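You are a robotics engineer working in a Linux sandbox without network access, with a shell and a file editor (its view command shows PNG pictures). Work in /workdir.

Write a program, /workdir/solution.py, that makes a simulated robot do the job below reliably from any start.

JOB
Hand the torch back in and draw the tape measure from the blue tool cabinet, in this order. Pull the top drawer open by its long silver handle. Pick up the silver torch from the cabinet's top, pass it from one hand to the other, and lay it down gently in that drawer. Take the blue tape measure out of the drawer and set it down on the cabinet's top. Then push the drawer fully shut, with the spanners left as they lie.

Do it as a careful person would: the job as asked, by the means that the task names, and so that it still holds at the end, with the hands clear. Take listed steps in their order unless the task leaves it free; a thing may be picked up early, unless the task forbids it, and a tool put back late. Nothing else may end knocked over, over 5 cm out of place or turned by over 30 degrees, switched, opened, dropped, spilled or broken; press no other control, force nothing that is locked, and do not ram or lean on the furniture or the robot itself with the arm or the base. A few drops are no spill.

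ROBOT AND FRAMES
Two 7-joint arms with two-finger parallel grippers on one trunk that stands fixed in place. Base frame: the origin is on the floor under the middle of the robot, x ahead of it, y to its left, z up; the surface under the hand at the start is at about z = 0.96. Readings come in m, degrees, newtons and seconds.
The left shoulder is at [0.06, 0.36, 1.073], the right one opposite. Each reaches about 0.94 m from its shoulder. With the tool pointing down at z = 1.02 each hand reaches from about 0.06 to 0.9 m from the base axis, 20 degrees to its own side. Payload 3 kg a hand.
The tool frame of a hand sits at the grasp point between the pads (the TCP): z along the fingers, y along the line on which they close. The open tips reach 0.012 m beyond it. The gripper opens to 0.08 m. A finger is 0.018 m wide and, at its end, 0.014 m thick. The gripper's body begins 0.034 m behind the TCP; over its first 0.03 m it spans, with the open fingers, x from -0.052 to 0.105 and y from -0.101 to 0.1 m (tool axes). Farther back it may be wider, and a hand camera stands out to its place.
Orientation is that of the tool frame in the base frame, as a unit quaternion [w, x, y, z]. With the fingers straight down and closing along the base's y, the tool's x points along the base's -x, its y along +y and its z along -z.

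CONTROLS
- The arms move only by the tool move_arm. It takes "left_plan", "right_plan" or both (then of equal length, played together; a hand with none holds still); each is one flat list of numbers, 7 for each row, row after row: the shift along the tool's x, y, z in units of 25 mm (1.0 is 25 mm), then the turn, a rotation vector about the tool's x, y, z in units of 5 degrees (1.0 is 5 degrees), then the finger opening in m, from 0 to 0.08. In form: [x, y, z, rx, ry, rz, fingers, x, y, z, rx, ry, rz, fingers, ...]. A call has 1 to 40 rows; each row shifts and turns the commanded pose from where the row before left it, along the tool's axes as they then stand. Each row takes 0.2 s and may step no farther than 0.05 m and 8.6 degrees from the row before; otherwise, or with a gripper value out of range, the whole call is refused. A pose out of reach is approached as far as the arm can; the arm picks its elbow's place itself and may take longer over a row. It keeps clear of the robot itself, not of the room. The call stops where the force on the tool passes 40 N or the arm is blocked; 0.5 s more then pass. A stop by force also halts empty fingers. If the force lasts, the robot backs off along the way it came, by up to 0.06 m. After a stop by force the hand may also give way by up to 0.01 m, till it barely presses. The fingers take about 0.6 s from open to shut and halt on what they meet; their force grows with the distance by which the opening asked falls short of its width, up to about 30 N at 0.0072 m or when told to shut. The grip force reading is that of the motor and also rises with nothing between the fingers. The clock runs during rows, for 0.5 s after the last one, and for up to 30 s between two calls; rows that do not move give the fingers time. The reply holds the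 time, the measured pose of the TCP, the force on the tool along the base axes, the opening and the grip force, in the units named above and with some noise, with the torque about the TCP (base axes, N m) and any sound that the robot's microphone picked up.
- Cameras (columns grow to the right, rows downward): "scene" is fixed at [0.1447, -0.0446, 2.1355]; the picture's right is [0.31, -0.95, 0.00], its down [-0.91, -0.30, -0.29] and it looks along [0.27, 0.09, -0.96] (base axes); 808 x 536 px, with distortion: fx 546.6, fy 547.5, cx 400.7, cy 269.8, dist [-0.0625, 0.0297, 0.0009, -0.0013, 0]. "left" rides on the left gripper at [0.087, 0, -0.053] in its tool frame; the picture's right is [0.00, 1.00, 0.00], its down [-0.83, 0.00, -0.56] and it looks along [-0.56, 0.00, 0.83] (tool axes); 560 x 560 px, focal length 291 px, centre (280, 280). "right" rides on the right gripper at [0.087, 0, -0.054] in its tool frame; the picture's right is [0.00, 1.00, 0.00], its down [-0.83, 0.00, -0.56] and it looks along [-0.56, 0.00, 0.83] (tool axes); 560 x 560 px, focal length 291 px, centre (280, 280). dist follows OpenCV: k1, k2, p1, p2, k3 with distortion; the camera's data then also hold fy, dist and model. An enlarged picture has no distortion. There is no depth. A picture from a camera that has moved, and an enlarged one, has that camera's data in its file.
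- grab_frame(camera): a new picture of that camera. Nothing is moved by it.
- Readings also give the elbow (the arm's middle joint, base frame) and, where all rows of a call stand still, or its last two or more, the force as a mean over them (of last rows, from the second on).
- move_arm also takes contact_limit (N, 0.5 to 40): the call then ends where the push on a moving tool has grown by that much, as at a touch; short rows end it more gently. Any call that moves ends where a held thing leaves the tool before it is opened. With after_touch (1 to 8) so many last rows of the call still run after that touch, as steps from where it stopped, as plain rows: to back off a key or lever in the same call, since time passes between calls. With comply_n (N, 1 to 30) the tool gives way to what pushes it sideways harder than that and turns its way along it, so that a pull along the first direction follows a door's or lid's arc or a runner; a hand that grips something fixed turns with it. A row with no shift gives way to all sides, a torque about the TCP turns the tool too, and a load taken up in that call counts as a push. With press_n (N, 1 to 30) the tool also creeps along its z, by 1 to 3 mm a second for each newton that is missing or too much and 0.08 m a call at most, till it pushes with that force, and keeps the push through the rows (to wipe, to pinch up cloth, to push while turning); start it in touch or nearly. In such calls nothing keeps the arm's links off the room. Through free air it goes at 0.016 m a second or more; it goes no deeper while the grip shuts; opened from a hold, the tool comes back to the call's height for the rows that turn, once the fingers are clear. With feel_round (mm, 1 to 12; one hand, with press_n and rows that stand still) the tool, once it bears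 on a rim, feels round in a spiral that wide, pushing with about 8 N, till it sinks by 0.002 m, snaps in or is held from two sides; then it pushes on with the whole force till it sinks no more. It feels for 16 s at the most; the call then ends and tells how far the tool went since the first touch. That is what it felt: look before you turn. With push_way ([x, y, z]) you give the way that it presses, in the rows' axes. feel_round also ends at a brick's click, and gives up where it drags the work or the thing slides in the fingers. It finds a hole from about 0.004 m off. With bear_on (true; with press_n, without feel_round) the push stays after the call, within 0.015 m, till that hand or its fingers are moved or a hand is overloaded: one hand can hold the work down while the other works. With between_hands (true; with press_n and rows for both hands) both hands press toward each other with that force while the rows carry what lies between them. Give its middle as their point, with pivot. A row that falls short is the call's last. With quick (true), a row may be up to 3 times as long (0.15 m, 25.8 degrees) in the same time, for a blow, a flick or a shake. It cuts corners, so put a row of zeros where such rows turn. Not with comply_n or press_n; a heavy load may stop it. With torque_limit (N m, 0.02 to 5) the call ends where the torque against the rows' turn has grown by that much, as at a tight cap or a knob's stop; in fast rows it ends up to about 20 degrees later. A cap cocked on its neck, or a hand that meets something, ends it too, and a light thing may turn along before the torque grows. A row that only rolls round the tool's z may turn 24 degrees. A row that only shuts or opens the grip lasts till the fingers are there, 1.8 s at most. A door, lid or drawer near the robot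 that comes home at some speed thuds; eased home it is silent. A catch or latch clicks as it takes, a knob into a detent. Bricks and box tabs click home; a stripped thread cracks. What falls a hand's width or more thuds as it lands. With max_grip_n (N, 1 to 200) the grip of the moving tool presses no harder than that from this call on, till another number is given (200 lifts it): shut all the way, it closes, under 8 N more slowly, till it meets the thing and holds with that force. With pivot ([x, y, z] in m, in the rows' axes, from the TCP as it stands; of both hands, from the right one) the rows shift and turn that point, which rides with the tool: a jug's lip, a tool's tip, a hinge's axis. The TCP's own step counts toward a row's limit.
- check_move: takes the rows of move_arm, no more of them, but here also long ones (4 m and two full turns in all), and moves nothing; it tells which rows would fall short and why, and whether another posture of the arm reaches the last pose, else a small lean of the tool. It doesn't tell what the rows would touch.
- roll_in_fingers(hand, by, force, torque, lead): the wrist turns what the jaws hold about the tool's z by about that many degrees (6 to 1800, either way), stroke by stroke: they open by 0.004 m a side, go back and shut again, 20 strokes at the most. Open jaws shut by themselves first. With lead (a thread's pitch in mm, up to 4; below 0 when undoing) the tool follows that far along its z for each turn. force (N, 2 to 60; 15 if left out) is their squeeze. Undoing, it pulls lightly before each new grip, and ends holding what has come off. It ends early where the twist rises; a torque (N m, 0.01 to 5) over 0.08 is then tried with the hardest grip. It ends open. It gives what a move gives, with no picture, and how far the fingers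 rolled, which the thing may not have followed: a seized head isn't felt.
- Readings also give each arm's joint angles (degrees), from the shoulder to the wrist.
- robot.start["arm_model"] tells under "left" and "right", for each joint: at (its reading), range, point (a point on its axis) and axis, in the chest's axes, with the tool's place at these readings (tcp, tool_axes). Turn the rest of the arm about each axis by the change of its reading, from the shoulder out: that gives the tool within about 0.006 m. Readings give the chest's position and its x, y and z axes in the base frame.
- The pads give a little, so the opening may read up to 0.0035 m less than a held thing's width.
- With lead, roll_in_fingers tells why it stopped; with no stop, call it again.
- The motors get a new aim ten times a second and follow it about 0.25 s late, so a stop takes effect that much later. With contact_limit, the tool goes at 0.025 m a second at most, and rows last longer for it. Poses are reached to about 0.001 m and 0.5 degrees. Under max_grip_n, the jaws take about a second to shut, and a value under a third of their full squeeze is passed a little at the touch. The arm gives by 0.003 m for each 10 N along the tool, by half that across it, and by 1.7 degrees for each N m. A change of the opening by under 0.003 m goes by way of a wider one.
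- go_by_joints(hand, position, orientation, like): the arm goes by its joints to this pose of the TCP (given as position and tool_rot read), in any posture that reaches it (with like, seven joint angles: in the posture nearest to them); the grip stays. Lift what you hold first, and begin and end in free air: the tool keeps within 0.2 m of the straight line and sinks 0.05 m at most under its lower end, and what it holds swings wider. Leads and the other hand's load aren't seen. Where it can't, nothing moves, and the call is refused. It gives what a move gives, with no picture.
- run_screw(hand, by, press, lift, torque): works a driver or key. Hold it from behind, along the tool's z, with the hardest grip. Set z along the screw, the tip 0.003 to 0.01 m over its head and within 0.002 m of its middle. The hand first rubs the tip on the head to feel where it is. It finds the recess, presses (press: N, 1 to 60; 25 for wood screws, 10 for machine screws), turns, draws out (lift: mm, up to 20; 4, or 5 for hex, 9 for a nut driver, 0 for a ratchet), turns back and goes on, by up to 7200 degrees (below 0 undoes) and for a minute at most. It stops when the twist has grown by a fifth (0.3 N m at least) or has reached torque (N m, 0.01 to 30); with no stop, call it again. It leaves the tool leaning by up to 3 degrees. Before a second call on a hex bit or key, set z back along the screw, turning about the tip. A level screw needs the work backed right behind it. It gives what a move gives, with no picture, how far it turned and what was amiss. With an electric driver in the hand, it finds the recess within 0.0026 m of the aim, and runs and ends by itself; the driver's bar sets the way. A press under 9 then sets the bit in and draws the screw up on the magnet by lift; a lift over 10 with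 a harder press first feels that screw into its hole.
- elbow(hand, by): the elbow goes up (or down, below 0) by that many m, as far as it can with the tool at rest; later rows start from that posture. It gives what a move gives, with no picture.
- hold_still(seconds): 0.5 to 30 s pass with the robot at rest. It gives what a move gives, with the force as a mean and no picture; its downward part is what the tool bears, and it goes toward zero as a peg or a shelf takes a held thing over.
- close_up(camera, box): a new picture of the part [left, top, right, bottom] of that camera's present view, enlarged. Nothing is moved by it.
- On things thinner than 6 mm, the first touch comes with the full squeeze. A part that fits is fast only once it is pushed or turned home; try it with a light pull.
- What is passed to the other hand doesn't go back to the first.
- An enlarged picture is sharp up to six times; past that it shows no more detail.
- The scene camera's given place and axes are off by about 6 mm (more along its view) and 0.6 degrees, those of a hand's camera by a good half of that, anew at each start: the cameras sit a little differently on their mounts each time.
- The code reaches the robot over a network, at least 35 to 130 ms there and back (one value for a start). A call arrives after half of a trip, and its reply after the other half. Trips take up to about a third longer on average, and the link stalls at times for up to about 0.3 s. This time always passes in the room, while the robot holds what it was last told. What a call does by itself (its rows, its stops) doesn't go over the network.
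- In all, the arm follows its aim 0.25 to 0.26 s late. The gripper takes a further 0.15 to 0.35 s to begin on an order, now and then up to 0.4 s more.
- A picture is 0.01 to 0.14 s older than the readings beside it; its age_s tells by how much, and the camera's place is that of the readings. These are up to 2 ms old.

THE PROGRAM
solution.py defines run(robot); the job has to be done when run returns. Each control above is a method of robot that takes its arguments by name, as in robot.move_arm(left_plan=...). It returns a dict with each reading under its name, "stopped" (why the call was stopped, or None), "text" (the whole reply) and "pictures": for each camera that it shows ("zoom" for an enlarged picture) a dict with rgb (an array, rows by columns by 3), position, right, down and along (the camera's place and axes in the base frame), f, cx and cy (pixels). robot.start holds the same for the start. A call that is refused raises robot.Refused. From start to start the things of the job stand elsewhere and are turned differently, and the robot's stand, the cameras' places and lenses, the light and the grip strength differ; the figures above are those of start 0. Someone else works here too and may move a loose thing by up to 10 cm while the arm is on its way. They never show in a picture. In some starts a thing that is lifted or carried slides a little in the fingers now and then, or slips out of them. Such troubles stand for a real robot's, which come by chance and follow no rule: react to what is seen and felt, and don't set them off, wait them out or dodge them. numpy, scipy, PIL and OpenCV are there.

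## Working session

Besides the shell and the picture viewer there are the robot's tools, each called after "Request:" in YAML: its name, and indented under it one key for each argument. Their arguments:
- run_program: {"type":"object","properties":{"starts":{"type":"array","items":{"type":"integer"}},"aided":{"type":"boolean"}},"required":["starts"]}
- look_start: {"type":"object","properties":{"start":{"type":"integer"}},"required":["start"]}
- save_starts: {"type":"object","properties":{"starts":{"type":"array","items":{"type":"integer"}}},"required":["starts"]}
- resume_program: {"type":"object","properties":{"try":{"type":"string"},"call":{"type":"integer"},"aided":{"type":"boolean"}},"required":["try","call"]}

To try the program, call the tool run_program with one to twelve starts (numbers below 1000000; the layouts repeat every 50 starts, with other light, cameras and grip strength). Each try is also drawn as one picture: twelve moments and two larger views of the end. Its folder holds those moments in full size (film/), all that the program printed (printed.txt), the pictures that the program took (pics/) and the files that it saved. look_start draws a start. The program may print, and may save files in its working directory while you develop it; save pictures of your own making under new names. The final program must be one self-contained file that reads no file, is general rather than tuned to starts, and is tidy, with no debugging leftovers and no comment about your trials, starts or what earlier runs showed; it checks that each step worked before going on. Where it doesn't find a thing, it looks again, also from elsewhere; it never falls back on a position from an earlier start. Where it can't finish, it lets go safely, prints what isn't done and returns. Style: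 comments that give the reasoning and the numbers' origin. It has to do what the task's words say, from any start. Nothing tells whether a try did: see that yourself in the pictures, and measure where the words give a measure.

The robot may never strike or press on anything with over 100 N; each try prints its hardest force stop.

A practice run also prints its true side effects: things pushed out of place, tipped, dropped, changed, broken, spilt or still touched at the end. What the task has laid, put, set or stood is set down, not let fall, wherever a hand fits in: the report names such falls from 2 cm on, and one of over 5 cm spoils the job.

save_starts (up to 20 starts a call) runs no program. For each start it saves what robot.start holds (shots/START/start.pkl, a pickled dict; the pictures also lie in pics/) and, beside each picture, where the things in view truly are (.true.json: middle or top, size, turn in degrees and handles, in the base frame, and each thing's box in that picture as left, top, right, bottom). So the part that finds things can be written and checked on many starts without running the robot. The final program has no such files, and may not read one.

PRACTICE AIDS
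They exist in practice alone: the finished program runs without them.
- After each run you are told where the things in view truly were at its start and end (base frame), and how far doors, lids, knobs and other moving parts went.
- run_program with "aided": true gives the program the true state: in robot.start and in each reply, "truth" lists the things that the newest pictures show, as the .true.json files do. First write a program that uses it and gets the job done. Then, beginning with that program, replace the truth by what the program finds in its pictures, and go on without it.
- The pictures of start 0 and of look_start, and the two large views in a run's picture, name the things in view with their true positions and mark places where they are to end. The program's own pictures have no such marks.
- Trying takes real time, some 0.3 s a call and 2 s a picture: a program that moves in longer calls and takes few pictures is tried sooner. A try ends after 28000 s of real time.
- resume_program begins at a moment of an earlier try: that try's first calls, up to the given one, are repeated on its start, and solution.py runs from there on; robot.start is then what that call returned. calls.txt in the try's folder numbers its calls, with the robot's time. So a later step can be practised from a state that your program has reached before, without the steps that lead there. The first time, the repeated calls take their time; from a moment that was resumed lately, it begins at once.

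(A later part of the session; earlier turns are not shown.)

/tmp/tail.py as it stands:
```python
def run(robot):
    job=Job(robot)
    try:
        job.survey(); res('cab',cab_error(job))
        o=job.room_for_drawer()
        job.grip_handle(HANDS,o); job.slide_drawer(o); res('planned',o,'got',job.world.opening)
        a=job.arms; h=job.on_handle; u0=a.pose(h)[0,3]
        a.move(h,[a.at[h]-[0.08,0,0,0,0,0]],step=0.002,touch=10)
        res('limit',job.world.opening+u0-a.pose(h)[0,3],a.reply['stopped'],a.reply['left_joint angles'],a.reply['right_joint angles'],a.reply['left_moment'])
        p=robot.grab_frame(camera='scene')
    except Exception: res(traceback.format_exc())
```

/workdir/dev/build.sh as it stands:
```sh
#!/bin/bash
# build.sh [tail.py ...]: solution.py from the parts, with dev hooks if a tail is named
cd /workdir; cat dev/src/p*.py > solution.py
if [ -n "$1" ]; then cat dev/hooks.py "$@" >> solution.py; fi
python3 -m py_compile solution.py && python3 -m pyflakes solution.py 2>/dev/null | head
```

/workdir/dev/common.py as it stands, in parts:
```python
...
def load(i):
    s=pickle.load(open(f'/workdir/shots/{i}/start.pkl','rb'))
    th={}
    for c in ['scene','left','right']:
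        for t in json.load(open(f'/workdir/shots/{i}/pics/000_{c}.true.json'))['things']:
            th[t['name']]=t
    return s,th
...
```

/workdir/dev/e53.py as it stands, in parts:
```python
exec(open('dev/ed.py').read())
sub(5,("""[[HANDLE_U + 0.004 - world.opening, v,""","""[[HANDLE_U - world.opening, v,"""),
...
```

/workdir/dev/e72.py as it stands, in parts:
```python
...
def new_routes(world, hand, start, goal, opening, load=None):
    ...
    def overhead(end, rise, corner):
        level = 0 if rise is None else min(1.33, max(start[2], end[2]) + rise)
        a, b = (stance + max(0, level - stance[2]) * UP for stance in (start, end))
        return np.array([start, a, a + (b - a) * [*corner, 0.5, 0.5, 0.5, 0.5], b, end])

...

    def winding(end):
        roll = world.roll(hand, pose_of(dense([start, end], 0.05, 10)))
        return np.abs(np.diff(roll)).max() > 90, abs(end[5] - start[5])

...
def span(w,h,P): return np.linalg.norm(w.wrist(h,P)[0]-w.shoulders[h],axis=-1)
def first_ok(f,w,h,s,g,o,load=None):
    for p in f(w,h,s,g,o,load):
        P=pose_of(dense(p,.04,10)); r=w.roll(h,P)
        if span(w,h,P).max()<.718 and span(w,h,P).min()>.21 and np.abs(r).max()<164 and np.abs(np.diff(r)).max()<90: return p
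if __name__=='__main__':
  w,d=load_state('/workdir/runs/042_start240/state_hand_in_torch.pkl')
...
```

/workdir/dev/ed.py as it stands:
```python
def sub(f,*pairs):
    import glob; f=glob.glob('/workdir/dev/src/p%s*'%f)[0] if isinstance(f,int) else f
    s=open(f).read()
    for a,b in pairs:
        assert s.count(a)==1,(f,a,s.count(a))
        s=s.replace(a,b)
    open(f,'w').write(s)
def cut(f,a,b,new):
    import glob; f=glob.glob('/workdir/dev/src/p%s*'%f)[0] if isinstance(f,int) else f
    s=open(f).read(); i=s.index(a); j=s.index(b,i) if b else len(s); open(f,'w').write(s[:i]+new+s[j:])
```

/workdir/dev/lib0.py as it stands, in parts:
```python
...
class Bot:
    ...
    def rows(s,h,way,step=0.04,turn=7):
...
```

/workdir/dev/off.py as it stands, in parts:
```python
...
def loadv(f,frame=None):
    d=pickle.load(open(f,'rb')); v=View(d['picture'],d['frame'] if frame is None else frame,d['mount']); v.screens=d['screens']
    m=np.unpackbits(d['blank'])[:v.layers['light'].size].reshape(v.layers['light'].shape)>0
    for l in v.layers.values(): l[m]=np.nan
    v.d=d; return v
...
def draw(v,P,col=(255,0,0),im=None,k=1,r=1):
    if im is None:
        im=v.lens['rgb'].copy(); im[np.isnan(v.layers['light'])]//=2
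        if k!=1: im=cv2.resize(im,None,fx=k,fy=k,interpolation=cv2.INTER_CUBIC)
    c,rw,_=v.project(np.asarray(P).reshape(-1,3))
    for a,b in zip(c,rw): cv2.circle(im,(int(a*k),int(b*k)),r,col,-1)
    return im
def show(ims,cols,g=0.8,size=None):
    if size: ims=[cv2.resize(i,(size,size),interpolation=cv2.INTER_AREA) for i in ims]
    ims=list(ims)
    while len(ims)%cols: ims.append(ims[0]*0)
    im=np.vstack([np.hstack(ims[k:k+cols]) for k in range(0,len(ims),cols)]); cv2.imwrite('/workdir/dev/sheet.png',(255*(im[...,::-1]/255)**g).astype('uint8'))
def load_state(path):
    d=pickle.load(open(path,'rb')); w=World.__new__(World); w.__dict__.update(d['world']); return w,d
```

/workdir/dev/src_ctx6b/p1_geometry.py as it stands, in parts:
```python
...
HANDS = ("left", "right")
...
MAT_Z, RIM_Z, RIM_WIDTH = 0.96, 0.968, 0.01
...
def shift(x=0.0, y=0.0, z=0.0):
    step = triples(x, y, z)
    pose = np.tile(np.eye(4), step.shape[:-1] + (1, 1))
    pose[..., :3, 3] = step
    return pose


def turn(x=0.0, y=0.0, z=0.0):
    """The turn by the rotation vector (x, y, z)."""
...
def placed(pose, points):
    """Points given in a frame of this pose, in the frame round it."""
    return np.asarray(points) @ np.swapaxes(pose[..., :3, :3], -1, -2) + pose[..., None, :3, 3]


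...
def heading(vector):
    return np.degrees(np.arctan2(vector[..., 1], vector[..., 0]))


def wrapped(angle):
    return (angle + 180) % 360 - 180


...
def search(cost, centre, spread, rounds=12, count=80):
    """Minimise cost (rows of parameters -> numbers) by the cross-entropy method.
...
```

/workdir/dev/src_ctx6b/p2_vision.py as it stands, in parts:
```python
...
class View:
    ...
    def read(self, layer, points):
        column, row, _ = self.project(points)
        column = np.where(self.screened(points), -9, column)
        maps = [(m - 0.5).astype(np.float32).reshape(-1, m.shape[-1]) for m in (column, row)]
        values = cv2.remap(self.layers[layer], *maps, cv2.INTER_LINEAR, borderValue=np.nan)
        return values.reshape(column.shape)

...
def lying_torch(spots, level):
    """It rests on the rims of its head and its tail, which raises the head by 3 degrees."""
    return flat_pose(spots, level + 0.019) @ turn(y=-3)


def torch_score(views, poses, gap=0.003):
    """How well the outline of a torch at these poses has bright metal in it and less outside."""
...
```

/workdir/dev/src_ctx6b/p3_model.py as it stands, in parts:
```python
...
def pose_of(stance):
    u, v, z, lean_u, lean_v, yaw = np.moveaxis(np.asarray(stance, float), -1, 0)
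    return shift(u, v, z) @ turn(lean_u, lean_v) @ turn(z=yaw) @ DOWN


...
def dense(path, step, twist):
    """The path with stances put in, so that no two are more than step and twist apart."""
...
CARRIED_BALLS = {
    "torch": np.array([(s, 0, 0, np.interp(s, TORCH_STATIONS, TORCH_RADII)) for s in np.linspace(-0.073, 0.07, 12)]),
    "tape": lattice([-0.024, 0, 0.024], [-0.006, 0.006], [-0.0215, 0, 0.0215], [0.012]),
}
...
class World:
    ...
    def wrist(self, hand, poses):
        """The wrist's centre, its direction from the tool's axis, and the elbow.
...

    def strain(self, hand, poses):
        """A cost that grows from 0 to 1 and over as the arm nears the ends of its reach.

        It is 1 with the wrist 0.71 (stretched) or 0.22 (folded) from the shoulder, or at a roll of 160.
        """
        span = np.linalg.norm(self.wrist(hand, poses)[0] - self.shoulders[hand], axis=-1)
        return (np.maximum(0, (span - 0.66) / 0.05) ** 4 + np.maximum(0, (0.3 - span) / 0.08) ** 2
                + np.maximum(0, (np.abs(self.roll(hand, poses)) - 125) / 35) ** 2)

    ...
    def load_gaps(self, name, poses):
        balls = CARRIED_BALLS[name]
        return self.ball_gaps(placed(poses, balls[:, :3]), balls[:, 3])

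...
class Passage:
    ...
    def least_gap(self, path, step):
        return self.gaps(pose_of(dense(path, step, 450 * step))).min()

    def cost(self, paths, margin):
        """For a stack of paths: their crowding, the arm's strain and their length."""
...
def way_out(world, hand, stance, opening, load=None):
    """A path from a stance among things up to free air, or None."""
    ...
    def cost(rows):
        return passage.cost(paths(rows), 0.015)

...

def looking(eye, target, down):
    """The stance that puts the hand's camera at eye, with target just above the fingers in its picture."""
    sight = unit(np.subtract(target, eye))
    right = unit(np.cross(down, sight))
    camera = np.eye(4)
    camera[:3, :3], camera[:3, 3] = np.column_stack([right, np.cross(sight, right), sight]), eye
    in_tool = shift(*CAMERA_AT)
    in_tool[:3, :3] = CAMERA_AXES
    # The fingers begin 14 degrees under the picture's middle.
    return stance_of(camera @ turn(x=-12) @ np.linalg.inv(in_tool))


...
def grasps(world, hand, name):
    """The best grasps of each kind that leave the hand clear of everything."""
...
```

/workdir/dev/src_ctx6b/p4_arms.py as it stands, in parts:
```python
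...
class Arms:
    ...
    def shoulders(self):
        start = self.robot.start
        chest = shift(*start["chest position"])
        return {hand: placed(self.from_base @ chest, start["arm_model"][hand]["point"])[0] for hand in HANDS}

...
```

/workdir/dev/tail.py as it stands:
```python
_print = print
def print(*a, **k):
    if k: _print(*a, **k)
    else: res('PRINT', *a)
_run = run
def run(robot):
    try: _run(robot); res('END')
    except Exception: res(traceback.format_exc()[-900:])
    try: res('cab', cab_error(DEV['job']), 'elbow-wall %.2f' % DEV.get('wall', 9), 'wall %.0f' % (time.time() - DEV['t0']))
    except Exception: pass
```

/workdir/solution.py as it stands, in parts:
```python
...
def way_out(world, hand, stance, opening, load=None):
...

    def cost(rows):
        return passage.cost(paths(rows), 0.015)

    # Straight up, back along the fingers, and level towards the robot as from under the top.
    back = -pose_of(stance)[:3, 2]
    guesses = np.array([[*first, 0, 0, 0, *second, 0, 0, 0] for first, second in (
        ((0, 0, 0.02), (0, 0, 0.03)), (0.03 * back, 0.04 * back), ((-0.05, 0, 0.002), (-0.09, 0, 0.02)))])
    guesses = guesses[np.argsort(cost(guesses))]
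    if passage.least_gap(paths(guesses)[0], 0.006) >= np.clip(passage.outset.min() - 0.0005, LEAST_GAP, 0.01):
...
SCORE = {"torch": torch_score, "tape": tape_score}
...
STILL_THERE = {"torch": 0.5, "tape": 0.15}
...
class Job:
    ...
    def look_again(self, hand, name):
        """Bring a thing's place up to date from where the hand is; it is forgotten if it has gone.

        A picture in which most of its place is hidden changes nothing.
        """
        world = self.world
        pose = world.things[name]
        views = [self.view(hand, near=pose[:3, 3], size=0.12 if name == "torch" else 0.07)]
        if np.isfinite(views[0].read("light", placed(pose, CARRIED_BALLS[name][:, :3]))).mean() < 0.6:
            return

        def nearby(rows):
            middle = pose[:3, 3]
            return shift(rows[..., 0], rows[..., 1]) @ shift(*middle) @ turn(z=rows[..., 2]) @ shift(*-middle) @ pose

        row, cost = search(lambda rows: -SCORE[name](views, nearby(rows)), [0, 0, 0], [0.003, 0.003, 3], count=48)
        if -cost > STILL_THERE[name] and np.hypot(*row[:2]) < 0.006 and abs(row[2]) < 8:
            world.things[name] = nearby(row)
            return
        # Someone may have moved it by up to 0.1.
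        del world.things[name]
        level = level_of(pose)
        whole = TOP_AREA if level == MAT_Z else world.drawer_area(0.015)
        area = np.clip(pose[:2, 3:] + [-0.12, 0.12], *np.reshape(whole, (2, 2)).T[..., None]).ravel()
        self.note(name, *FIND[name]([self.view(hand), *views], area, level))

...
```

```bash
cd /workdir; cat > dev/e73.py <<'E'
src=open('/workdir/dev/e72.py').read().split("if __name__")[0]; exec(src)
seed=int(sys.argv[1]); rng=np.random.default_rng(seed)
fs=sorted(glob.glob('/workdir/runs/04[12]_*/state_hand_in_torch.pkl')+glob.glob('/workdir/runs/03[89]_*/state_hand_in_torch.pkl'))
t0=time.time(); n=0; out={}
while time.time()-t0<520:
    f=fs[rng.integers(len(fs))]; w,d=load_state(f); w.things.pop('torch',None)
    spot=[rng.uniform(.06,.32),rng.uniform(-.2,.2),rng.uniform(-180,180)]
    P=lying_torch(spot,MAT_Z)
    g=w.load_gaps('torch',P[None])[0]; g[0]=1
    if g.min()<0.005: continue
    w.things['torch']=P; h=HANDS[rng.integers(2)]
    start=looking((0,-.15,1.38),(0.2,-.09,MAT_Z),[1,0,1])
    if w.strain(h,pose_of(start))>2: start=looking((-.1,0,1.36),(0.2,-.09,MAT_Z),[1,0,1])
    if w.strain(h,pose_of(start))>2: start=looking((-.2,0,1.33),(0.2,-.09,MAT_Z),[1,0,1])
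    G=sorted(grasps(w,h,'torch'),key=lambda g:g.cost); r='nograsp'; o=nw=False
    for g in G:
        if span(w,h,pose_of(g.stance))>.718: continue
        if r=='nograsp': r='noway'
        way=way_out(w,h,g.stance,g.opening)
        if way is None or span(w,h,pose_of(dense(way,.02,5))).max()>.718: continue
        r='route'
        o=o or first_ok(old_routes,w,h,start,way[-1],g.opening) is not None
        nw=nw or first_ok(new_routes,w,h,start,way[-1],g.opening) is not None
        if o and nw: break
    key=(r,o,nw); out[key]=out.get(key,0)+1
    if not nw: print(f.split('/')[3],h,np.round(spot,3),key,len(G),'sh',w.shoulders[h][:2],'can',w.things.get('oil can',np.eye(4))[:2,3],'jug',w.things.get('jug',np.eye(4))[:2,3],flush=True)
print(out)
E
(OMP_NUM_THREADS=1 python3 dev/e73.py 1 > /tmp/a1.txt & OMP_NUM_THREADS=1 python3 dev/e73.py 2 > /tmp/a2.txt; wait); cat /tmp/a1.txt /tmp/a2.txt | cut -c1-190
```

```text
041_start220 left [ 0.255 -0.088 -5.331] ('nograsp', False, False) 2 sh [-0.43   0.401] can [ 0.131 -0.174] jug [ 0.353 -0.228]
038_start106 right [ 0.31   0.09  14.842] ('nograsp', False, False) 2 sh [-0.58  -0.318] can [ 0.085 -0.21 ] jug [ 0.351 -0.226]
038_start106 left [   0.27     0.133 -115.983] ('nograsp', False, False) 2 sh [-0.579  0.402] can [ 0.085 -0.21 ] jug [ 0.351 -0.226]
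038_start106 right [   0.159    0.07  -106.593] ('route', False, False) 4 sh [-0.58  -0.318] can [ 0.085 -0.21 ] jug [ 0.351 -0.226]
039_start212 right [   0.271    0.192 -108.938] ('nograsp', False, False) 2 sh [-0.482 -0.415] can [ 0.18  -0.209] jug [ 0.352 -0.227]
041_start223 left [   0.286   -0.121 -142.53 ] ('nograsp', False, False) 0 sh [-0.38  0.4 ] can [ 0.068 -0.22 ] jug [ 0.35  -0.225]
038_start107 right [  0.246   0.023 -27.654] ('noway', False, False) 4 sh [-0.431 -0.366] can [ 0.13  -0.142] jug [ 0.352 -0.226]
041_start221 right [  0.189  -0.117 -23.617] ('route', False, False) 2 sh [-0.482 -0.418] can [ 0.07  -0.214] jug [ 0.352 -0.226]
042_start233 right [ 0.303 -0.022 82.831] ('nograsp', False, False) 0 sh [-0.528 -0.472] can [ 0.131 -0.112] jug [ 0.35  -0.228]
041_start232 right [  0.286  -0.067 -65.254] ('nograsp', False, False) 2 sh [-0.479 -0.418] can [ 0.093 -0.216] jug [ 0.116 -0.285]
042_start233 right [ 0.162  0.085 91.725] ('nograsp', False, False) 1 sh [-0.528 -0.472] can [ 0.131 -0.112] jug [ 0.35  -0.228]
042_start233 right [ 0.256 -0.143 34.228] ('nograsp', False, False) 0 sh [-0.528 -0.472] can [ 0.131 -0.112] jug [ 0.35  -0.228]
038_start107 right [ 0.287 -0.091 59.389] ('nograsp', False, False) 0 sh [-0.431 -0.366] can [ 0.13  -0.142] jug [ 0.352 -0.226]
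041_start232 right [  0.29    0.102 151.916] ('nograsp', False, False) 2 sh [-0.479 -0.418] can [ 0.093 -0.216] jug [ 0.116 -0.285]
042_start233 right [   0.284   -0.078 -165.996] ('nograsp', False, False) 0 sh [-0.528 -0.472] can [ 0.131 -0.112] jug [ 0.35  -0.228]
042_start244 left [  0.216  -0.161 -77.362] ('nograsp', False, False) 0 sh [-0.43   0.397] can [ 0.132 -0.179] jug [ 0.103 -0.276]
038_start103 right [   0.217   -0.099 -102.956] ('route', False, False) 2 sh [-0.43  -0.369] can [ 0.131 -0.165] jug [ 0.351 -0.227]
041_start221 right [ 0.223  0.2   36.37 ] ('nograsp', False, False) 3 sh [-0.482 -0.418] can [ 0.07  -0.214] jug [ 0.352 -0.226]
042_start236 left [   0.283   -0.074 -105.198] ('nograsp', False, False) 2 sh [-0.479  0.355] can [ 0.137 -0.153] jug [ 0.353 -0.226]
042_start236 right [  0.23    0.044 -87.216] ('nograsp', False, False) 4 sh [-0.482 -0.365] can [ 0.137 -0.153] jug [ 0.353 -0.226]
038_start102 left [  0.185  -0.126 127.74 ] ('nograsp', False, False) 0 sh [-0.381  0.396] can [ 0.136 -0.169] jug [ 0.35  -0.227]
042_start239 right [  0.218   0.19  -23.099] ('nograsp', False, False) 0 sh [-0.527 -0.473] can [ 0.076 -0.218] jug [ 0.351 -0.228]
038_start104 left [ 0.306 -0.14  19.244] ('nograsp', False, False) 4 sh [-0.431  0.3  ] can [ 0.131 -0.273] jug [ 0.057 -0.286]
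038_start98 right [  0.319   0.057 -39.79 ] ('nograsp', False, False) 0 sh [-0.753 -0.262] can [ 0.12  -0.183] jug [ 0.349 -0.226]
039_start216 right [   0.283    0.15  -109.392] ('nograsp', False, False) 4 sh [-0.43  -0.419] can [ 0.131 -0.151] jug [ 0.351 -0.226]
042_start233 left [   0.232   -0.134 -122.827] ('nograsp', False, False) 0 sh [-0.529  0.248] can [ 0.131 -0.112] jug [ 0.35  -0.228]
038_start98 right [  0.301   0.088 -97.699] ('nograsp', False, False) 0 sh [-0.753 -0.262] can [ 0.12  -0.183] jug [ 0.349 -0.226]
038_start105 right [  0.143  -0.153 149.485] ('nograsp', False, False) 0 sh [-0.43  -0.317] can [ 0.068 -0.214] jug [ 0.351 -0.224]
039_start219 right [  0.318   0.044 149.892] ('nograsp', False, False) 0 sh [-0.529 -0.468] can [ 0.18  -0.211] jug [ 0.352 -0.227]
038_start109 right [   0.28     0.071 -133.778] ('noway', False, False) 4 sh [-0.429 -0.367] can [ 0.131 -0.143] jug [ 0.352 -0.226]
038_start102 left [  0.204  -0.14  -73.91 ] ('nograsp', False, False) 0 sh [-0.381  0.396] can [ 0.136 -0.169] jug [ 0.35  -0.227]
042_start240 right [   0.305   -0.016 -135.603] ('route', False, False) 3 sh [-0.43  -0.368] can [ 0.131 -0.167] jug [ 0.351 -0.226]
038_start64 right [  0.181  -0.094 -51.219] ('nograsp', False, False) 0 sh [-0.328 -0.47 ] can [ 0.137 -0.165] jug [ 0.349 -0.225]
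041_start226 left [  0.198  -0.127 -72.912] ('nograsp', False, False) 0 sh [-0.429  0.355] can [ 0.136 -0.174] jug [ 0.35  -0.227]
039_start219 right [   0.231   -0.014 -145.773] ('nograsp', False, False) 4 sh [-0.529 -0.468] can [ 0.18  -0.211] jug [ 0.352 -0.227]
038_start110 left [   0.251   -0.171 -131.318] ('nograsp', False, False) 0 sh [-0.379  0.399] can [ 0.131 -0.269] jug [ 0.351 -0.227]
038_start106 right [  0.262   0.033 -94.457] ('nograsp', False, False) 2 sh [-0.58  -0.318] can [ 0.085 -0.21 ] jug [ 0.351 -0.226]
041_start232 right [  0.249   0.141 -86.243] ('nograsp', False, False) 3 sh [-0.479 -0.418] can [ 0.093 -0.216] jug [ 0.116 -0.285]
038_start109 right [ 0.316  0.041 41.463] ('nograsp', False, False) 4 sh [-0.429 -0.367] can [ 0.131 -0.143] jug [ 0.352 -0.226]
042_start236 right [  0.307   0.094 104.367] ('nograsp', False, False) 1 sh [-0.482 -0.365] can [ 0.137 -0.153] jug [ 0.353 -0.226]
042_start233 left [ 0.191 -0.186 60.698] ('nograsp', False, False) 2 sh [-0.529  0.248] can [ 0.131 -0.112] jug [ 0.35  -0.228]
042_start234 right [  0.16   -0.128 -59.161] ('nograsp', False, False) 0 sh [-0.429 -0.367] can [ 0.109 -0.22 ] jug [ 0.352 -0.225]
041_start232 right [  0.237  -0.189 139.917] ('nograsp', False, False) 0 sh [-0.479 -0.418] can [ 0.093 -0.216] jug [ 0.116 -0.285]
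042_start236 right [  0.222  -0.102 150.238] ('nograsp', False, False) 0 sh [-0.482 -0.365] can [ 0.137 -0.153] jug [ 0.353 -0.226]
038_start107 right [  0.251   0.193 -70.034] ('nograsp', False, False) 3 sh [-0.431 -0.366] can [ 0.13  -0.142] jug [ 0.352 -0.226]
038_start106 left [ 0.172 -0.094 69.586] ('nograsp', False, False) 3 sh [-0.579  0.402] can [ 0.085 -0.21 ] jug [ 0.351 -0.226]
042_start236 right [  0.304   0.194 -42.379] ('nograsp', False, False) 1 sh [-0.482 -0.365] can [ 0.137 -0.153] jug [ 0.353 -0.226]
042_start241 left [  0.301  -0.188 107.323] ('nograsp', False, False) 2 sh [-0.431  0.452] can [ 0.06  -0.214] jug [ 0.057 -0.279]
039_start235 left [   0.209   -0.154 -161.793] ('noway', False, False) 2 sh [-0.43   0.349] can [ 0.062 -0.213] jug [ 0.353 -0.229]
039_start216 right [  0.292  -0.024 110.326] ('nograsp', False, False) 2 sh [-0.43  -0.419] can [ 0.131 -0.151] jug [ 0.351 -0.226]
042_start236 left [  0.278  -0.092 170.477] ('nograsp', False, False) 1 sh [-0.479  0.355] can [ 0.137 -0.153] jug [ 0.353 -0.226]
039_start213 left [  0.127  -0.137 166.405] ('nograsp', False, False) 2 sh [-0.479  0.349] can [ 0.068 -0.214] jug [ 0.351 -0.226]
038_start105 left [  0.209  -0.184 114.453] ('noway', False, False) 2 sh [-0.43   0.403] can [ 0.068 -0.214] jug [ 0.351 -0.224]
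038_start106 right [   0.315    0.017 -139.614] ('nograsp', False, False) 2 sh [-0.58  -0.318] can [ 0.085 -0.21 ] jug [ 0.351 -0.226]
042_start233 right [  0.304  -0.058 155.288] ('nograsp', False, False) 0 sh [-0.528 -0.472] can [ 0.131 -0.112] jug [ 0.35  -0.228]
038_start109 right [ 0.299  0.183 93.796] ('nograsp', False, False) 2 sh [-0.429 -0.367] can [ 0.131 -0.143] jug [ 0.352 -0.226]
038_start98 right [ 0.311  0.08  75.639] ('nograsp', False, False) 0 sh [-0.753 -0.262] can [ 0.12  -0.183] jug [ 0.349 -0.226]
042_start237 right [ 0.307  0.188 63.236] ('nograsp', False, False) 2 sh [-0.43  -0.423] can [ 0.129 -0.282] jug [ 0.053 -0.272]
038_start106 left [   0.281   -0.064 -148.502] ('nograsp', False, False) 0 sh [-0.579  0.402] can [ 0.085 -0.21 ] jug [ 0.351 -0.226]
041_start221 right [  0.223   0.129 -31.495] ('nograsp', False, False) 4 sh [-0.482 -0.418] can [ 0.07  -0.214] jug [ 0.352 -0.226]
041_start226 right [  0.179  -0.125 118.671] ('nograsp', False, False) 0 sh [-0.432 -0.365] can [ 0.136 -0.174] jug [ 0.35  -0.227]
041_start229 right [  0.294   0.198 -46.077] ('nograsp', False, False) 1 sh [-0.48  -0.369] can [ 0.13 -0.26] jug [ 0.35  -0.226]
041_start232 left [  0.305  -0.129 165.927] ('nograsp', False, False) 2 sh [-0.479  0.302] can [ 0.093 -0.216] jug [ 0.116 -0.285]
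041_start220 left [   0.238   -0.145 -115.721] ('nograsp', False, False) 2 sh [-0.43   0.401] can [ 0.131 -0.174] jug [ 0.353 -0.228]
041_start226 right [   0.313   -0.069 -150.034] ('nograsp', False, False) 0 sh [-0.432 -0.365] can [ 0.136 -0.174] jug [ 0.35  -0.227]
038_start64 right [  0.22   -0.094 -91.766] ('route', False, False) 2 sh [-0.328 -0.47 ] can [ 0.137 -0.165] jug [ 0.349 -0.225]
038_start105 right [  0.312   0.158 -37.116] ('nograsp', False, False) 4 sh [-0.43  -0.317] can [ 0.068 -0.214] jug [ 0.351 -0.224]
038_start111 right [ 0.307 -0.083 27.197] ('noway', False, False) 2 sh [-0.379 -0.369] can [ 0.176 -0.21 ] jug [ 0.351 -0.225]
041_start220 left [  0.303  -0.057 -15.246] ('nograsp', False, False) 3 sh [-0.43   0.401] can [ 0.131 -0.174] jug [ 0.353 -0.228]
038_start106 left [ 0.234 -0.107 86.041] ('nograsp', False, False) 0 sh [-0.579  0.402] can [ 0.085 -0.21 ] jug [ 0.351 -0.226]
041_start280 left [ 0.315  0.044 87.555] ('nograsp', False, False) 1 sh [-0.601  0.093] can [ 0.201 -0.211] jug [ 0.097 -0.278]
038_start98 right [  0.242  -0.017 118.046] ('nograsp', False, False) 0 sh [-0.753 -0.262] can [ 0.12  -0.183] jug [ 0.349 -0.226]
041_start220 left [   0.228   -0.138 -105.539] ('nograsp', False, False) 2 sh [-0.43   0.401] can [ 0.131 -0.174] jug [ 0.353 -0.228]
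041_start221 left [  0.121  -0.164 131.113] ('nograsp', False, False) 0 sh [-0.481  0.302] can [ 0.07  -0.214] jug [ 0.352 -0.226]
039_start212 right [  0.208  -0.09  -29.821] ('nograsp', False, False) 0 sh [-0.482 -0.415] can [ 0.18  -0.209] jug [ 0.352 -0.227]
038_start98 right [ 0.217 -0.105  7.013] ('nograsp', False, False) 0 sh [-0.753 -0.262] can [ 0.12  -0.183] jug [ 0.349 -0.226]
041_start231 right [  0.181  -0.182 -68.863] ('nograsp', False, False) 0 sh [-0.432 -0.318] can [ 0.131 -0.239] jug [ 0.351 -0.226]
042_start233 right [   0.3     -0.044 -144.515] ('nograsp', False, False) 0 sh [-0.528 -0.472] can [ 0.131 -0.112] jug [ 0.35  -0.228]
038_start105 right [ 0.202 -0.19  70.71 ] ('route', False, False) 1 sh [-0.43  -0.317] can [ 0.068 -0.214] jug [ 0.351 -0.224]
042_start233 right [  0.191  -0.02  -28.888] ('nograsp', False, False) 0 sh [-0.528 -0.472] can [ 0.131 -0.112] jug [ 0.35  -0.228]
041_start226 left [  0.284  -0.078 -13.389] ('nograsp', False, False) 2 sh [-0.429  0.355] can [ 0.136 -0.174] jug [ 0.35  -0.227]
042_start244 right [  0.191  -0.078 145.494] ('noway', False, False) 2 sh [-0.428 -0.323] can [ 0.132 -0.179] jug [ 0.103 -0.276]
039_start249 right [ 0.181 -0.074 15.532] ('noway', False, False) 4 sh [-0.482 -0.368] can [ 0.187 -0.211] jug [ 0.352 -0.228]
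042_start233 right [ 0.307  0.18  22.099] ('nograsp', False, False) 0 sh [-0.528 -0.472] can [ 0.131 -0.112] jug [ 0.35  -0.228]
{('route', True, True): 788, ('nograsp', False, False): 71, ('route', False, False): 6, ('noway', False, False): 7, ('route', False, True): 5}
042_start233 left [ 0.234 -0.031 47.946] ('nograsp', False, False) 4 sh [-0.529  0.248] can [ 0.131 -0.112] jug [ 0.35  -0.228]
041_start221 right [  0.281   0.058 -33.645] ('nograsp', False, False) 3 sh [-0.482 -0.418] can [ 0.07  -0.214] jug [ 0.352 -0.226]
041_start220 left [  0.204  -0.183 -73.386] ('nograsp', False, False) 0 sh [-0.43   0.401] can [ 0.131 -0.174] jug [ 0.353 -0.228]
041_start220 right [ 0.078 -0.076 80.994] ('route', False, False) 2 sh [-0.428 -0.319] can [ 0.131 -0.174] jug [ 0.353 -0.228]
042_start244 left [  0.196  -0.07  179.985] ('nograsp', False, False) 2 sh [-0.43   0.397] can [ 0.132 -0.179] jug [ 0.103 -0.276]
042_start239 right [0.279 0.077 7.533] ('nograsp', False, False) 2 sh [-0.527 -0.473] can [ 0.076 -0.218] jug [ 0.351 -0.228]
039_start249 right [  0.281   0.078 -92.897] ('route', False, False) 4 sh [-0.482 -0.368] can [ 0.187 -0.211] jug [ 0.352 -0.228]
041_start221 right [   0.259   -0.053 -128.902] ('nograsp', False, False) 3 sh [-0.482 -0.418] can [ 0.07  -0.214] jug [ 0.352 -0.226]
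038_start106 right [  0.285  -0.012 112.145] ('nograsp', False, False) 2 sh [-0.58  -0.318] can [ 0.085 -0.21 ] jug [ 0.351 -0.226]
039_start212 right [   0.223   -0.113 -159.975] ('nograsp', False, False) 0 sh [-0.482 -0.415] can [ 0.18  -0.209] jug [ 0.352 -0.227]
042_start244 left [  0.316  -0.151 -35.134] ('nograsp', False, False) 0 sh [-0.43   0.397] can [ 0.132 -0.179] jug [ 0.103 -0.276]
041_start221 right [   0.304   -0.072 -124.005] ('nograsp', False, False) 0 sh [-0.482 -0.418] can [ 0.07  -0.214] jug [ 0.352 -0.226]
038_start106 right [  0.178  -0.147 -88.576] ('nograsp', False, False) 1 sh [-0.58  -0.318] can [ 0.085 -0.21 ] jug [ 0.351 -0.226]
039_start216 right [   0.244    0.073 -123.004] ('noway', False, False) 4 sh [-0.43  -0.419] can [ 0.131 -0.151] jug [ 0.351 -0.226]
038_start107 right [   0.301   -0.028 -108.446] ('nograsp', False, False) 0 sh [-0.431 -0.366] can [ 0.13  -0.142] jug [ 0.352 -0.226]
038_start106 left [  0.253  -0.065 -50.331] ('nograsp', False, False) 2 sh [-0.579  0.402] can [ 0.085 -0.21 ] jug [ 0.351 -0.226]
038_start98 right [  0.313   0.144 107.817] ('nograsp', False, False) 0 sh [-0.753 -0.262] can [ 0.12  -0.183] jug [ 0.349 -0.226]
039_start216 right [  0.312   0.045 -69.885] ('nograsp', False, False) 4 sh [-0.43  -0.419] can [ 0.131 -0.151] jug [ 0.351 -0.226]
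042_start245 right [  0.164  -0.141 -38.652] ('nograsp', False, False) 0 sh [-0.428 -0.372] can [ 0.132 -0.25 ] jug [ 0.352 -0.227]
041_start280 left [   0.195   -0.11  -136.966] ('nograsp', False, False) 0 sh [-0.601  0.093] can [ 0.201 -0.211] jug [ 0.097 -0.278]
039_start216 left [  0.204  -0.129 100.148] ('nograsp', False, False) 0 sh [-0.43   0.301] can [ 0.131 -0.151] jug [ 0.351 -0.226]
042_start233 right [  0.295   0.183 -35.106] ('nograsp', False, False) 0 sh [-0.528 -0.472] can [ 0.131 -0.112] jug [ 0.35  -0.228]
039_start213 right [  0.171  -0.166 136.362] ('nograsp', False, False) 0 sh [-0.479 -0.371] can [ 0.068 -0.214] jug [ 0.351 -0.226]
038_start98 right [ 0.106 -0.095 25.156] ('nograsp', False, False) 1 sh [-0.753 -0.262] can [ 0.12  -0.183] jug [ 0.349 -0.226]
038_start98 right [  0.317   0.083 -25.041] ('nograsp', False, False) 0 sh [-0.753 -0.262] can [ 0.12  -0.183] jug [ 0.349 -0.226]
041_start232 right [ 0.305  0.129 33.166] ('nograsp', False, False) 3 sh [-0.479 -0.418] can [ 0.093 -0.216] jug [ 0.116 -0.285]
042_start236 right [  0.312  -0.033 157.217] ('nograsp', False, False) 2 sh [-0.482 -0.365] can [ 0.137 -0.153] jug [ 0.353 -0.226]
041_start232 right [  0.239   0.152 154.335] ('nograsp', False, False) 2 sh [-0.479 -0.418] can [ 0.093 -0.216] jug [ 0.116 -0.285]
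038_start106 left [ 0.319 -0.024 -0.617] ('nograsp', False, False) 1 sh [-0.579  0.402] can [ 0.085 -0.21 ] jug [ 0.351 -0.226]
039_start216 right [  0.279   0.155 -35.632] ('nograsp', False, False) 0 sh [-0.43  -0.419] can [ 0.131 -0.151] jug [ 0.351 -0.226]
042_start233 right [   0.122   -0.002 -132.34 ] ('nograsp', False, False) 0 sh [-0.528 -0.472] can [ 0.131 -0.112] jug [ 0.35  -0.228]
038_start98 right [   0.238    0.161 -123.574] ('nograsp', False, False) 0 sh [-0.753 -0.262] can [ 0.12  -0.183] jug [ 0.349 -0.226]
041_start232 right [  0.268  -0.105 121.12 ] ('noway', False, False) 2 sh [-0.479 -0.418] can [ 0.093 -0.216] jug [ 0.116 -0.285]
042_start234 right [   0.235   -0.145 -115.898] ('route', False, False) 1 sh [-0.429 -0.367] can [ 0.109 -0.22 ] jug [ 0.352 -0.225]
038_start98 right [ 0.151  0.04  49.429] ('nograsp', False, False) 2 sh [-0.753 -0.262] can [ 0.12  -0.183] jug [ 0.349 -0.226]
042_start233 left [  0.201  -0.19  -98.178] ('nograsp', False, False) 0 sh [-0.529  0.248] can [ 0.131 -0.112] jug [ 0.35  -0.228]
038_start98 right [  0.18    0.133 -83.432] ('nograsp', False, False) 0 sh [-0.753 -0.262] can [ 0.12  -0.183] jug [ 0.349 -0.226]
039_start213 right [  0.147  -0.141 145.193] ('nograsp', False, False) 0 sh [-0.479 -0.371] can [ 0.068 -0.214] jug [ 0.351 -0.226]
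042_start233 right [ 0.301 -0.013 -0.302] ('nograsp', False, False) 0 sh [-0.528 -0.472] can [ 0.131 -0.112] jug [ 0.35  -0.228]
041_start221 right [   0.228   -0.177 -113.745] ('nograsp', False, False) 0 sh [-0.482 -0.418] can [ 0.07  -0.214] jug [ 0.352 -0.226]
042_start239 right [ 0.181 -0.03  42.265] ('nograsp', False, False) 3 sh [-0.527 -0.473] can [ 0.076 -0.218] jug [ 0.351 -0.228]
041_start221 right [ 0.292 -0.113 25.087] ('nograsp', False, False) 0 sh [-0.482 -0.418] can [ 0.07  -0.214] jug [ 0.352 -0.226]
041_start221 left [   0.285   -0.089 -154.689] ('nograsp', False, False) 0 sh [-0.481  0.302] can [ 0.07  -0.214] jug [ 0.352 -0.226]
041_start232 left [  0.27   -0.195 134.519] ('nograsp', False, False) 1 sh [-0.479  0.302] can [ 0.093 -0.216] jug [ 0.116 -0.285]
039_start249 right [ 0.298  0.176 -7.926] ('nograsp', False, False) 2 sh [-0.482 -0.368] can [ 0.187 -0.211] jug [ 0.352 -0.228]
042_start236 right [ 0.318 -0.101 30.072] ('nograsp', False, False) 0 sh [-0.482 -0.365] can [ 0.137 -0.153] jug [ 0.353 -0.226]
042_start239 right [  0.286  -0.037 142.759] ('nograsp', False, False) 2 sh [-0.527 -0.473] can [ 0.076 -0.218] jug [ 0.351 -0.228]
038_start109 right [  0.262  -0.022 102.986] ('noway', False, False) 2 sh [-0.429 -0.367] can [ 0.131 -0.143] jug [ 0.352 -0.226]
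042_start244 left [  0.254  -0.11  -12.847] ('nograsp', False, False) 2 sh [-0.43   0.397] can [ 0.132 -0.179] jug [ 0.103 -0.276]
042_start244 left [   0.279   -0.109 -178.64 ] ('nograsp', False, False) 0 sh [-0.43   0.397] can [ 0.132 -0.179] jug [ 0.103 -0.276]
039_start212 left [   0.217   -0.122 -165.446] ('nograsp', False, False) 0 sh [-0.478  0.305] can [ 0.18  -0.209] jug [ 0.352 -0.227]
042_start236 right [ 0.306  0.053 34.194] ('nograsp', False, False) 4 sh [-0.482 -0.365] can [ 0.137 -0.153] jug [ 0.353 -0.226]
042_start239 right [  0.186   0.095 -49.688] ('nograsp', False, False) 0 sh [-0.527 -0.473] can [ 0.076 -0.218] jug [ 0.351 -0.228]
042_start239 right [0.207 0.157 9.647] ('nograsp', False, False) 2 sh [-0.527 -0.473] can [ 0.076 -0.218] jug [ 0.351 -0.228]
041_start220 left [  0.18   -0.103 -51.989] ('nograsp', False, False) 0 sh [-0.43   0.401] can [ 0.131 -0.174] jug [ 0.353 -0.228]
041_start220 right [  0.205  -0.079 -98.404] ('route', False, False) 2 sh [-0.428 -0.319] can [ 0.131 -0.174] jug [ 0.353 -0.228]
042_start243 right [  0.193  -0.109 -32.028] ('nograsp', False, False) 0 sh [-0.429 -0.317] can [ 0.161 -0.209] jug [ 0.351 -0.224]
042_start239 right [  0.217  -0.138 -75.862] ('nograsp', False, False) 0 sh [-0.527 -0.473] can [ 0.076 -0.218] jug [ 0.351 -0.228]
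042_start233 right [ 0.281 -0.037 79.061] ('nograsp', False, False) 0 sh [-0.528 -0.472] can [ 0.131 -0.112] jug [ 0.35  -0.228]
041_start226 right [  0.315   0.181 -89.191] ('nograsp', False, False) 2 sh [-0.432 -0.365] can [ 0.136 -0.174] jug [ 0.35  -0.227]
041_start221 right [   0.172   -0.194 -124.14 ] ('nograsp', False, False) 0 sh [-0.482 -0.418] can [ 0.07  -0.214] jug [ 0.352 -0.226]
041_start223 right [  0.181  -0.193 -99.812] ('nograsp', False, False) 0 sh [-0.379 -0.32 ] can [ 0.068 -0.22 ] jug [ 0.35  -0.225]
039_start212 right [  0.309  -0.048 -33.364] ('nograsp', False, False) 2 sh [-0.482 -0.415] can [ 0.18  -0.209] jug [ 0.352 -0.227]
041_start221 right [   0.286   -0.005 -115.8  ] ('nograsp', False, False) 3 sh [-0.482 -0.418] can [ 0.07  -0.214] jug [ 0.352 -0.226]
042_start236 right [  0.29   -0.044 108.229] ('nograsp', False, False) 2 sh [-0.482 -0.365] can [ 0.137 -0.153] jug [ 0.353 -0.226]
039_start219 right [  0.18    0.147 140.583] ('nograsp', False, False) 0 sh [-0.529 -0.468] can [ 0.18  -0.211] jug [ 0.352 -0.227]
039_start219 right [ 0.261  0.171 87.369] ('nograsp', False, False) 0 sh [-0.529 -0.468] can [ 0.18  -0.211] jug [ 0.352 -0.227]
039_start208 right [  0.121  -0.15  173.032] ('nograsp', False, False) 0 sh [-0.378 -0.419] can [ 0.132 -0.259] jug [ 0.056 -0.272]
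042_start236 right [  0.313   0.059 -50.369] ('nograsp', False, False) 3 sh [-0.482 -0.365] can [ 0.137 -0.153] jug [ 0.353 -0.226]
038_start106 left [  0.21   -0.087 -92.441] ('nograsp', False, False) 1 sh [-0.579  0.402] can [ 0.085 -0.21 ] jug [ 0.351 -0.226]
038_start98 right [   0.315    0.107 -126.218] ('nograsp', False, False) 0 sh [-0.753 -0.262] can [ 0.12  -0.183] jug [ 0.349 -0.226]
041_start221 right [ 0.228 -0.022 31.421] ('noway', False, False) 4 sh [-0.482 -0.418] can [ 0.07  -0.214] jug [ 0.352 -0.226]
041_start221 right [  0.111  -0.141 -48.957] ('route', False, False) 2 sh [-0.482 -0.418] can [ 0.07  -0.214] jug [ 0.352 -0.226]
042_start236 right [ 0.313  0.177 34.926] ('nograsp', False, False) 2 sh [-0.482 -0.365] can [ 0.137 -0.153] jug [ 0.353 -0.226]
042_start233 right [  0.219  -0.082 104.382] ('nograsp', False, False) 0 sh [-0.528 -0.472] can [ 0.131 -0.112] jug [ 0.35  -0.228]
038_start109 right [  0.312   0.105 -65.606] ('nograsp', False, False) 3 sh [-0.429 -0.367] can [ 0.131 -0.143] jug [ 0.352 -0.226]
042_start244 left [  0.294  -0.176 -35.8  ] ('nograsp', False, False) 0 sh [-0.43   0.397] can [ 0.132 -0.179] jug [ 0.103 -0.276]
042_start236 right [ 0.243  0.048 52.323] ('nograsp', False, False) 4 sh [-0.482 -0.365] can [ 0.137 -0.153] jug [ 0.353 -0.226]
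039_start212 left [ 0.248 -0.108 23.283] ('nograsp', False, False) 0 sh [-0.478  0.305] can [ 0.18  -0.209] jug [ 0.352 -0.227]
042_start241 left [  0.278  -0.169 -96.548] ('nograsp', False, False) 1 sh [-0.431  0.452] can [ 0.06  -0.214] jug [ 0.057 -0.279]
038_start104 left [   0.194   -0.169 -177.209] ('nograsp', False, False) 2 sh [-0.431  0.3  ] can [ 0.131 -0.273] jug [ 0.057 -0.286]
038_start107 right [   0.274   -0.092 -163.073] ('nograsp', False, False) 0 sh [-0.431 -0.366] can [ 0.13  -0.142] jug [ 0.352 -0.226]
042_start239 right [  0.222   0.109 -56.882] ('nograsp', False, False) 1 sh [-0.527 -0.473] can [ 0.076 -0.218] jug [ 0.351 -0.228]
041_start232 right [  0.254  -0.114 119.698] ('noway', False, False) 2 sh [-0.479 -0.418] can [ 0.093 -0.216] jug [ 0.116 -0.285]
041_start229 right [ 0.267  0.191 74.452] ('nograsp', False, False) 2 sh [-0.48  -0.369] can [ 0.13 -0.26] jug [ 0.35  -0.226]
038_start104 right [  0.303   0.135 -26.194] ('nograsp', False, False) 2 sh [-0.429 -0.42 ] can [ 0.131 -0.273] jug [ 0.057 -0.286]
038_start98 right [ 0.126  0.111 64.326] ('nograsp', False, False) 2 sh [-0.753 -0.262] can [ 0.12  -0.183] jug [ 0.349 -0.226]
{('route', True, True): 735, ('nograsp', False, False): 77, ('route', False, False): 5, ('noway', False, False): 5, ('route', False, True): 3}
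```

```bash
cd /workdir; cat > /tmp/e.py <<'E'
exec(open('dev/ed.py').read())
sub(3,('''    def strain(self, hand, poses):
''','''    def span(self, hand, poses):
        """How far the wrist is from the shoulder; 0.72 with the arm straight."""
        return np.linalg.norm(self.wrist(hand, poses)[0] - self.shoulders[hand], axis=-1)

    def strain(self, hand, poses):
'''),('''        span = np.linalg.norm(self.wrist(hand, poses)[0] - self.shoulders[hand], axis=-1)
        return (np.max''','''        span = self.span(hand, poses)
        return (np.max'''))
cut(3,'''    def winding(end):''','''def looking(''','''    def by_the_front(end, sideways, rise):
        """Out to the drawer, where nothing tall stands, turning there, and in again."""
        a, b = (stance + [min(0, -0.08 - stance[0]), sideways * (stance[0] > 0), rise, 0, 0, 0]
                for stance in (start, end))
        return np.array([start, a, (a + b) / 2, b, end])

    def bent(path, rows):
        return path + np.pad(rows.reshape(-1, 3, 6), ((0, 0), (1, 1), (0, 0)))

    def usable(path, step, gap):
        # Only what is surely too far is left out here; the robot's own check decides the rest.
        return (world.span(hand, pose_of(dense(path, 0.05, 20))).max() < 0.73
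                and passage.least_gap(path, step) >= min(gap, at_ends))

    def winding(end):
        roll = world.roll(hand, pose_of(dense([start, end], 0.05, 10)))
        # A jump in the roll means that the last joint would have to pass its stop.
        return np.abs(np.diff(roll)).max() > 90, abs(end[5] - start[5])

    corners = (0.5, 0.5), (0, 1), (1, 0)
    turned = wrapped(goal[5] - start[5])
    either_way = turned, turned - np.copysign(360, turned)
    ends = [np.r_[goal[:5], start[5] + angle] for angle in either_way if abs(angle) < 340]
    for end in sorted(ends, key=winding):
        paths = [overhead(end, rise, corner) for rise in (None, 0, 0.04) for corner in corners]
        paths += [by_the_front(end, sideways, rise) for rise in (0, 0.05) for sideways in (0, 0.1, -0.1)]
        paths += [overhead(end, rise, corner) for rise in (0.1, 0.17, 0.25) for corner in corners]
        yield from islice((path for path in paths if usable(path, 0.018, 0.025)), 1)
        # Between tall things, or with the arm stretched or folded, the corners have to be searched for.
        for guess in (paths[np.argmin(passage.cost(np.array(paths), 0.035))], overhead(end, 0.05, corners[0])):
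            row, _ = search(lambda rows: passage.cost(bent(guess, rows), 0.035), np.zeros(18),
                            [0.05, 0.05, 0.04, 5, 5, 12] * 3, count=64)
            if usable(bent(guess, row)[0], 0.01, 0.012):
                yield bent(guess, row)[0]


''')
E
python3 /tmp/e.py; awk 'length>120' dev/src/*.py; grep -n -B6 -A6 'q0.69' runs/041_start231/log.txt | sed -E 's/ +/ /g' | cut -c1-170 | head -40
```

```text
53- view v06 left zoom ['close_in', 'g', 'look_again']
54-<< now [ 0.264 0.094 0.979 73.017] true [ 0.264 0.091 0.982 71.89 0. ]
55-#48 t105 L n7 [0.282 0.149 1.005] [ 2. -1. -107.] w0.0803 F [-0.1, 1.1, -0.2] q [ 20 43 1 65 -3 72 -86] T6 
56->> look_again ['left', 'torch'] wall 149
57- view v07 left zoom ['close_in', 'g', 'look_again']
58- view v08 left ['close_in', 'g', 'look_again']
59: find_torch [ 0.252 0.049 0.979 72.445] q0.69 true [ 0.264 0.091 0.982 71.89 0. ] 11.7s
60: note torch q0.69
61-<< now [ 0.252 0.049 0.979 72.445] true [ 0.264 0.091 0.982 71.89 0. ]
62-#51 t110 L n7 [0.283 0.147 1.059] [ 2. -1. -107.] w0.0803 F [-0.4, -0.9, 0.0] q [ 20 43 1 57 -3 80 -86] 
63->> reach_for ['torch', ('left', 'right')] wall 166
64-#53 t112 L n4 [0.269 0.105 1.06 ] [ 1. -1. -108.] w0.0803 F [-0.5, -0.5, 0.2] q [ 22 44 2 55 -3 80 -83] 
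65-<< grasp left cost 0.05 [ 0.269 0.105 0.986 1.026 -1.294 -107.595] open 0.080 w 0.044 firm True
66->> look_again ['left', 'torch'] wall 171
```

```bash
cd /workdir; cat > dev/e74.py <<'E'
exec(open('/workdir/dev/off.py').read())
v=loadv('/workdir/runs/041_start231/v07.pkl'); v8=loadv('/workdir/runs/041_start231/v08.pkl')
P=lying_torch([.264,.094,73.0],MAT_Z)
for d in np.arange(-.05,.031,.005):
    Q=(P@shift(d))
    r,c=search(lambda r:-torch_score([v],Q@shift(0,r[:,0])@turn(z=r[:,1])),[0,0],[.002,2])
    print('%.3f'%d,'%.2f'%torch_score([v],Q[None])[0],'%.2f'%-c,r)
show([draw(v,placed(P,CARRIED_BALLS['torch'][:,:3]),r=3),draw(v8,placed(P,CARRIED_BALLS['torch'][:,:3]),r=3)],2,size=500)
E
OMP_NUM_THREADS=1 python3 dev/e74.py
```

```text
-0.050 0.65 0.68 [0.    0.504]
-0.045 0.62 0.65 [0.    1.492]
-0.040 0.55 0.61 [-0.001 -1.483]
-0.035 0.60 0.63 [-0.    -0.404]
-0.030 0.64 0.67 [0.001 1.047]
-0.025 0.64 0.66 [0.    0.126]
-0.020 0.53 0.58 [ 0.   -1.34]
-0.015 0.58 0.60 [ 0.001 -0.571]
-0.010 0.48 0.57 [0.001 2.254]
-0.005 0.58 0.59 [ 0.    -1.566]
-0.000 0.56 0.58 [ 0.001 -0.689]
0.005 0.48 0.52 [-0.002 -2.036]
0.010 0.45 0.48 [0.001 0.427]
0.015 0.40 0.41 [ 0.    -0.398]
0.020 0.31 0.44 [-0.001 -2.626]
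0.025 0.31 0.35 [-0.001  1.278]
0.030 0.17 0.23 [-0.001  1.156]
```

View /workdir/dev/sheet.png

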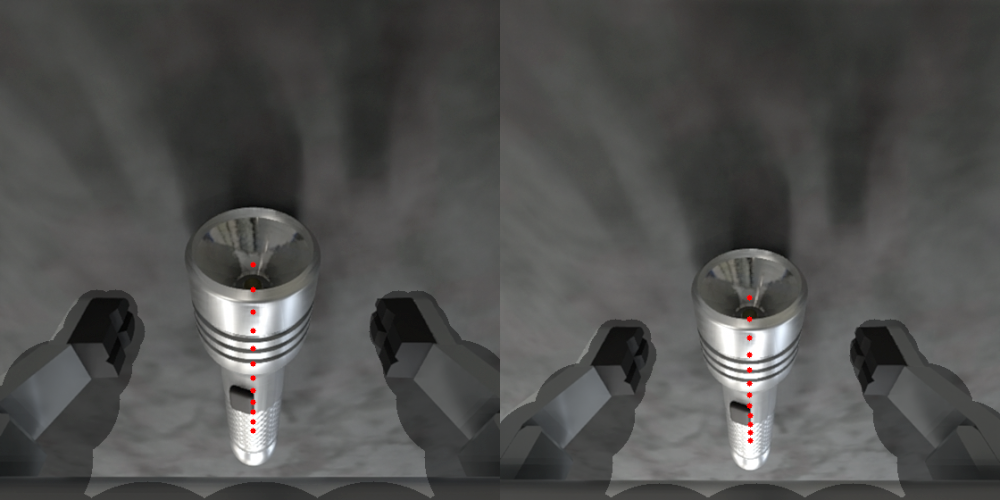

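```bash
cd /workdir; cat > dev/e75.py <<'E'
exec(open('/workdir/dev/off.py').read())
rng=np.random.default_rng(0); R={0:[],0.1:[],0.2:[]}
for f in sorted(glob.glob('/workdir/runs/04[12]_*/v*.pkl')+glob.glob('/workdir/runs/03[89]_*/v*.pkl')):
    d=pickle.load(open(f,'rb'))
    if 'look_again' not in d['where'] or 'close_in' not in d['where'] or d['picture']['f']<292: continue
    t=[t for t in d['truth'] or [] if t['name']=='torch']
    if not t: continue
    c=placed(d['frame'],[t[0]['centre']])[0]
    if np.linalg.norm(c-d['pose'][d['hand']][:3,3])>.15 or c[2]<.95: continue
    v=loadv(f)
    T=lying_torch([*c[:2],t[0]['yaw']+heading(d['frame'][:3,0])],MAT_Z)
    if np.isfinite(v.read("light", placed(T, CARRIED_BALLS['torch'][:, :3]))).mean() < 0.6: continue
    for k in range(2):
        pose=shift(*rng.normal(0,.002,2))@T@turn(z=rng.normal(0,1))
        def nearby(rows):
            middle = pose[:3, 3]
            return shift(rows[..., 0], rows[..., 1]) @ shift(*middle) @ turn(z=rows[..., 2]) @ shift(*-middle) @ pose
        for pr in R:
            row,cost=search(lambda r:-torch_score([v],nearby(r))+pr*(np.hypot(r[:,0],r[:,1])/.006)**2,[0,0,0],[.003,.003,3],count=48)
            s=torch_score([v],nearby(row[None]))[0]
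            R[pr].append([s>.5 and np.hypot(*row[:2])<.006 and abs(row[2])<8, s, *np.abs((np.linalg.inv(T)@nearby(row))[:2,3])*1000])
for pr,a in R.items():
    a=np.array(a); print(pr,len(a),'kept',a[:,0].mean().round(3),'low',(a[:,1]<.5).mean().round(3),'err mean',a[:,2:].mean(0),'p95',np.percentile(a[:,2:],95,axis=0))
E
OMP_NUM_THREADS=1 python3 dev/e75.py
```

```text
0 324 kept 0.914 low 0.0 err mean [1.713 1.388] p95 [3.899 3.343]
0.1 324 kept 0.985 low 0.0 err mean [1.329 1.174] p95 [3.213 2.95 ]
0.2 324 kept 0.994 low 0.006 err mean [1.276 1.059] p95 [3.238 2.832]
```

```bash
cd /workdir; cat > /tmp/e.py <<'E'
exec(open('dev/ed.py').read())
sub(5,('''        row, cost = search(lambda rows: -SCORE[name](views, nearby(rows)), [0, 0, 0], [0.003, 0.003, 3], count=48)
        if -cost > STILL_THERE[name] and np.hypot(*row[:2]) < 0.006 and abs(row[2]) < 8:
''','''        def cost(rows):
            # Seen end on, it fits about as well further along the line of sight.  It is then left where it was.
            off = np.hypot(rows[:, 0], rows[:, 1]) / 0.006
            return STILL_THERE[name] / 4 * off ** 2 - SCORE[name](views, nearby(rows))

        row, _ = search(cost, [0, 0, 0], [0.003, 0.003, 3], count=48)
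        if SCORE[name](views, nearby(row[None]))[0] > STILL_THERE[name] and np.all(np.abs(row) < (0.006, 0.006, 8)):
'''))
E
python3 /tmp/e.py; awk 'length>120' dev/src/*.py; dev/build.sh dev/tail.py; python3 -c "import ast;ast.parse(open('solution.py').read())"
```

```text
(no output)
```

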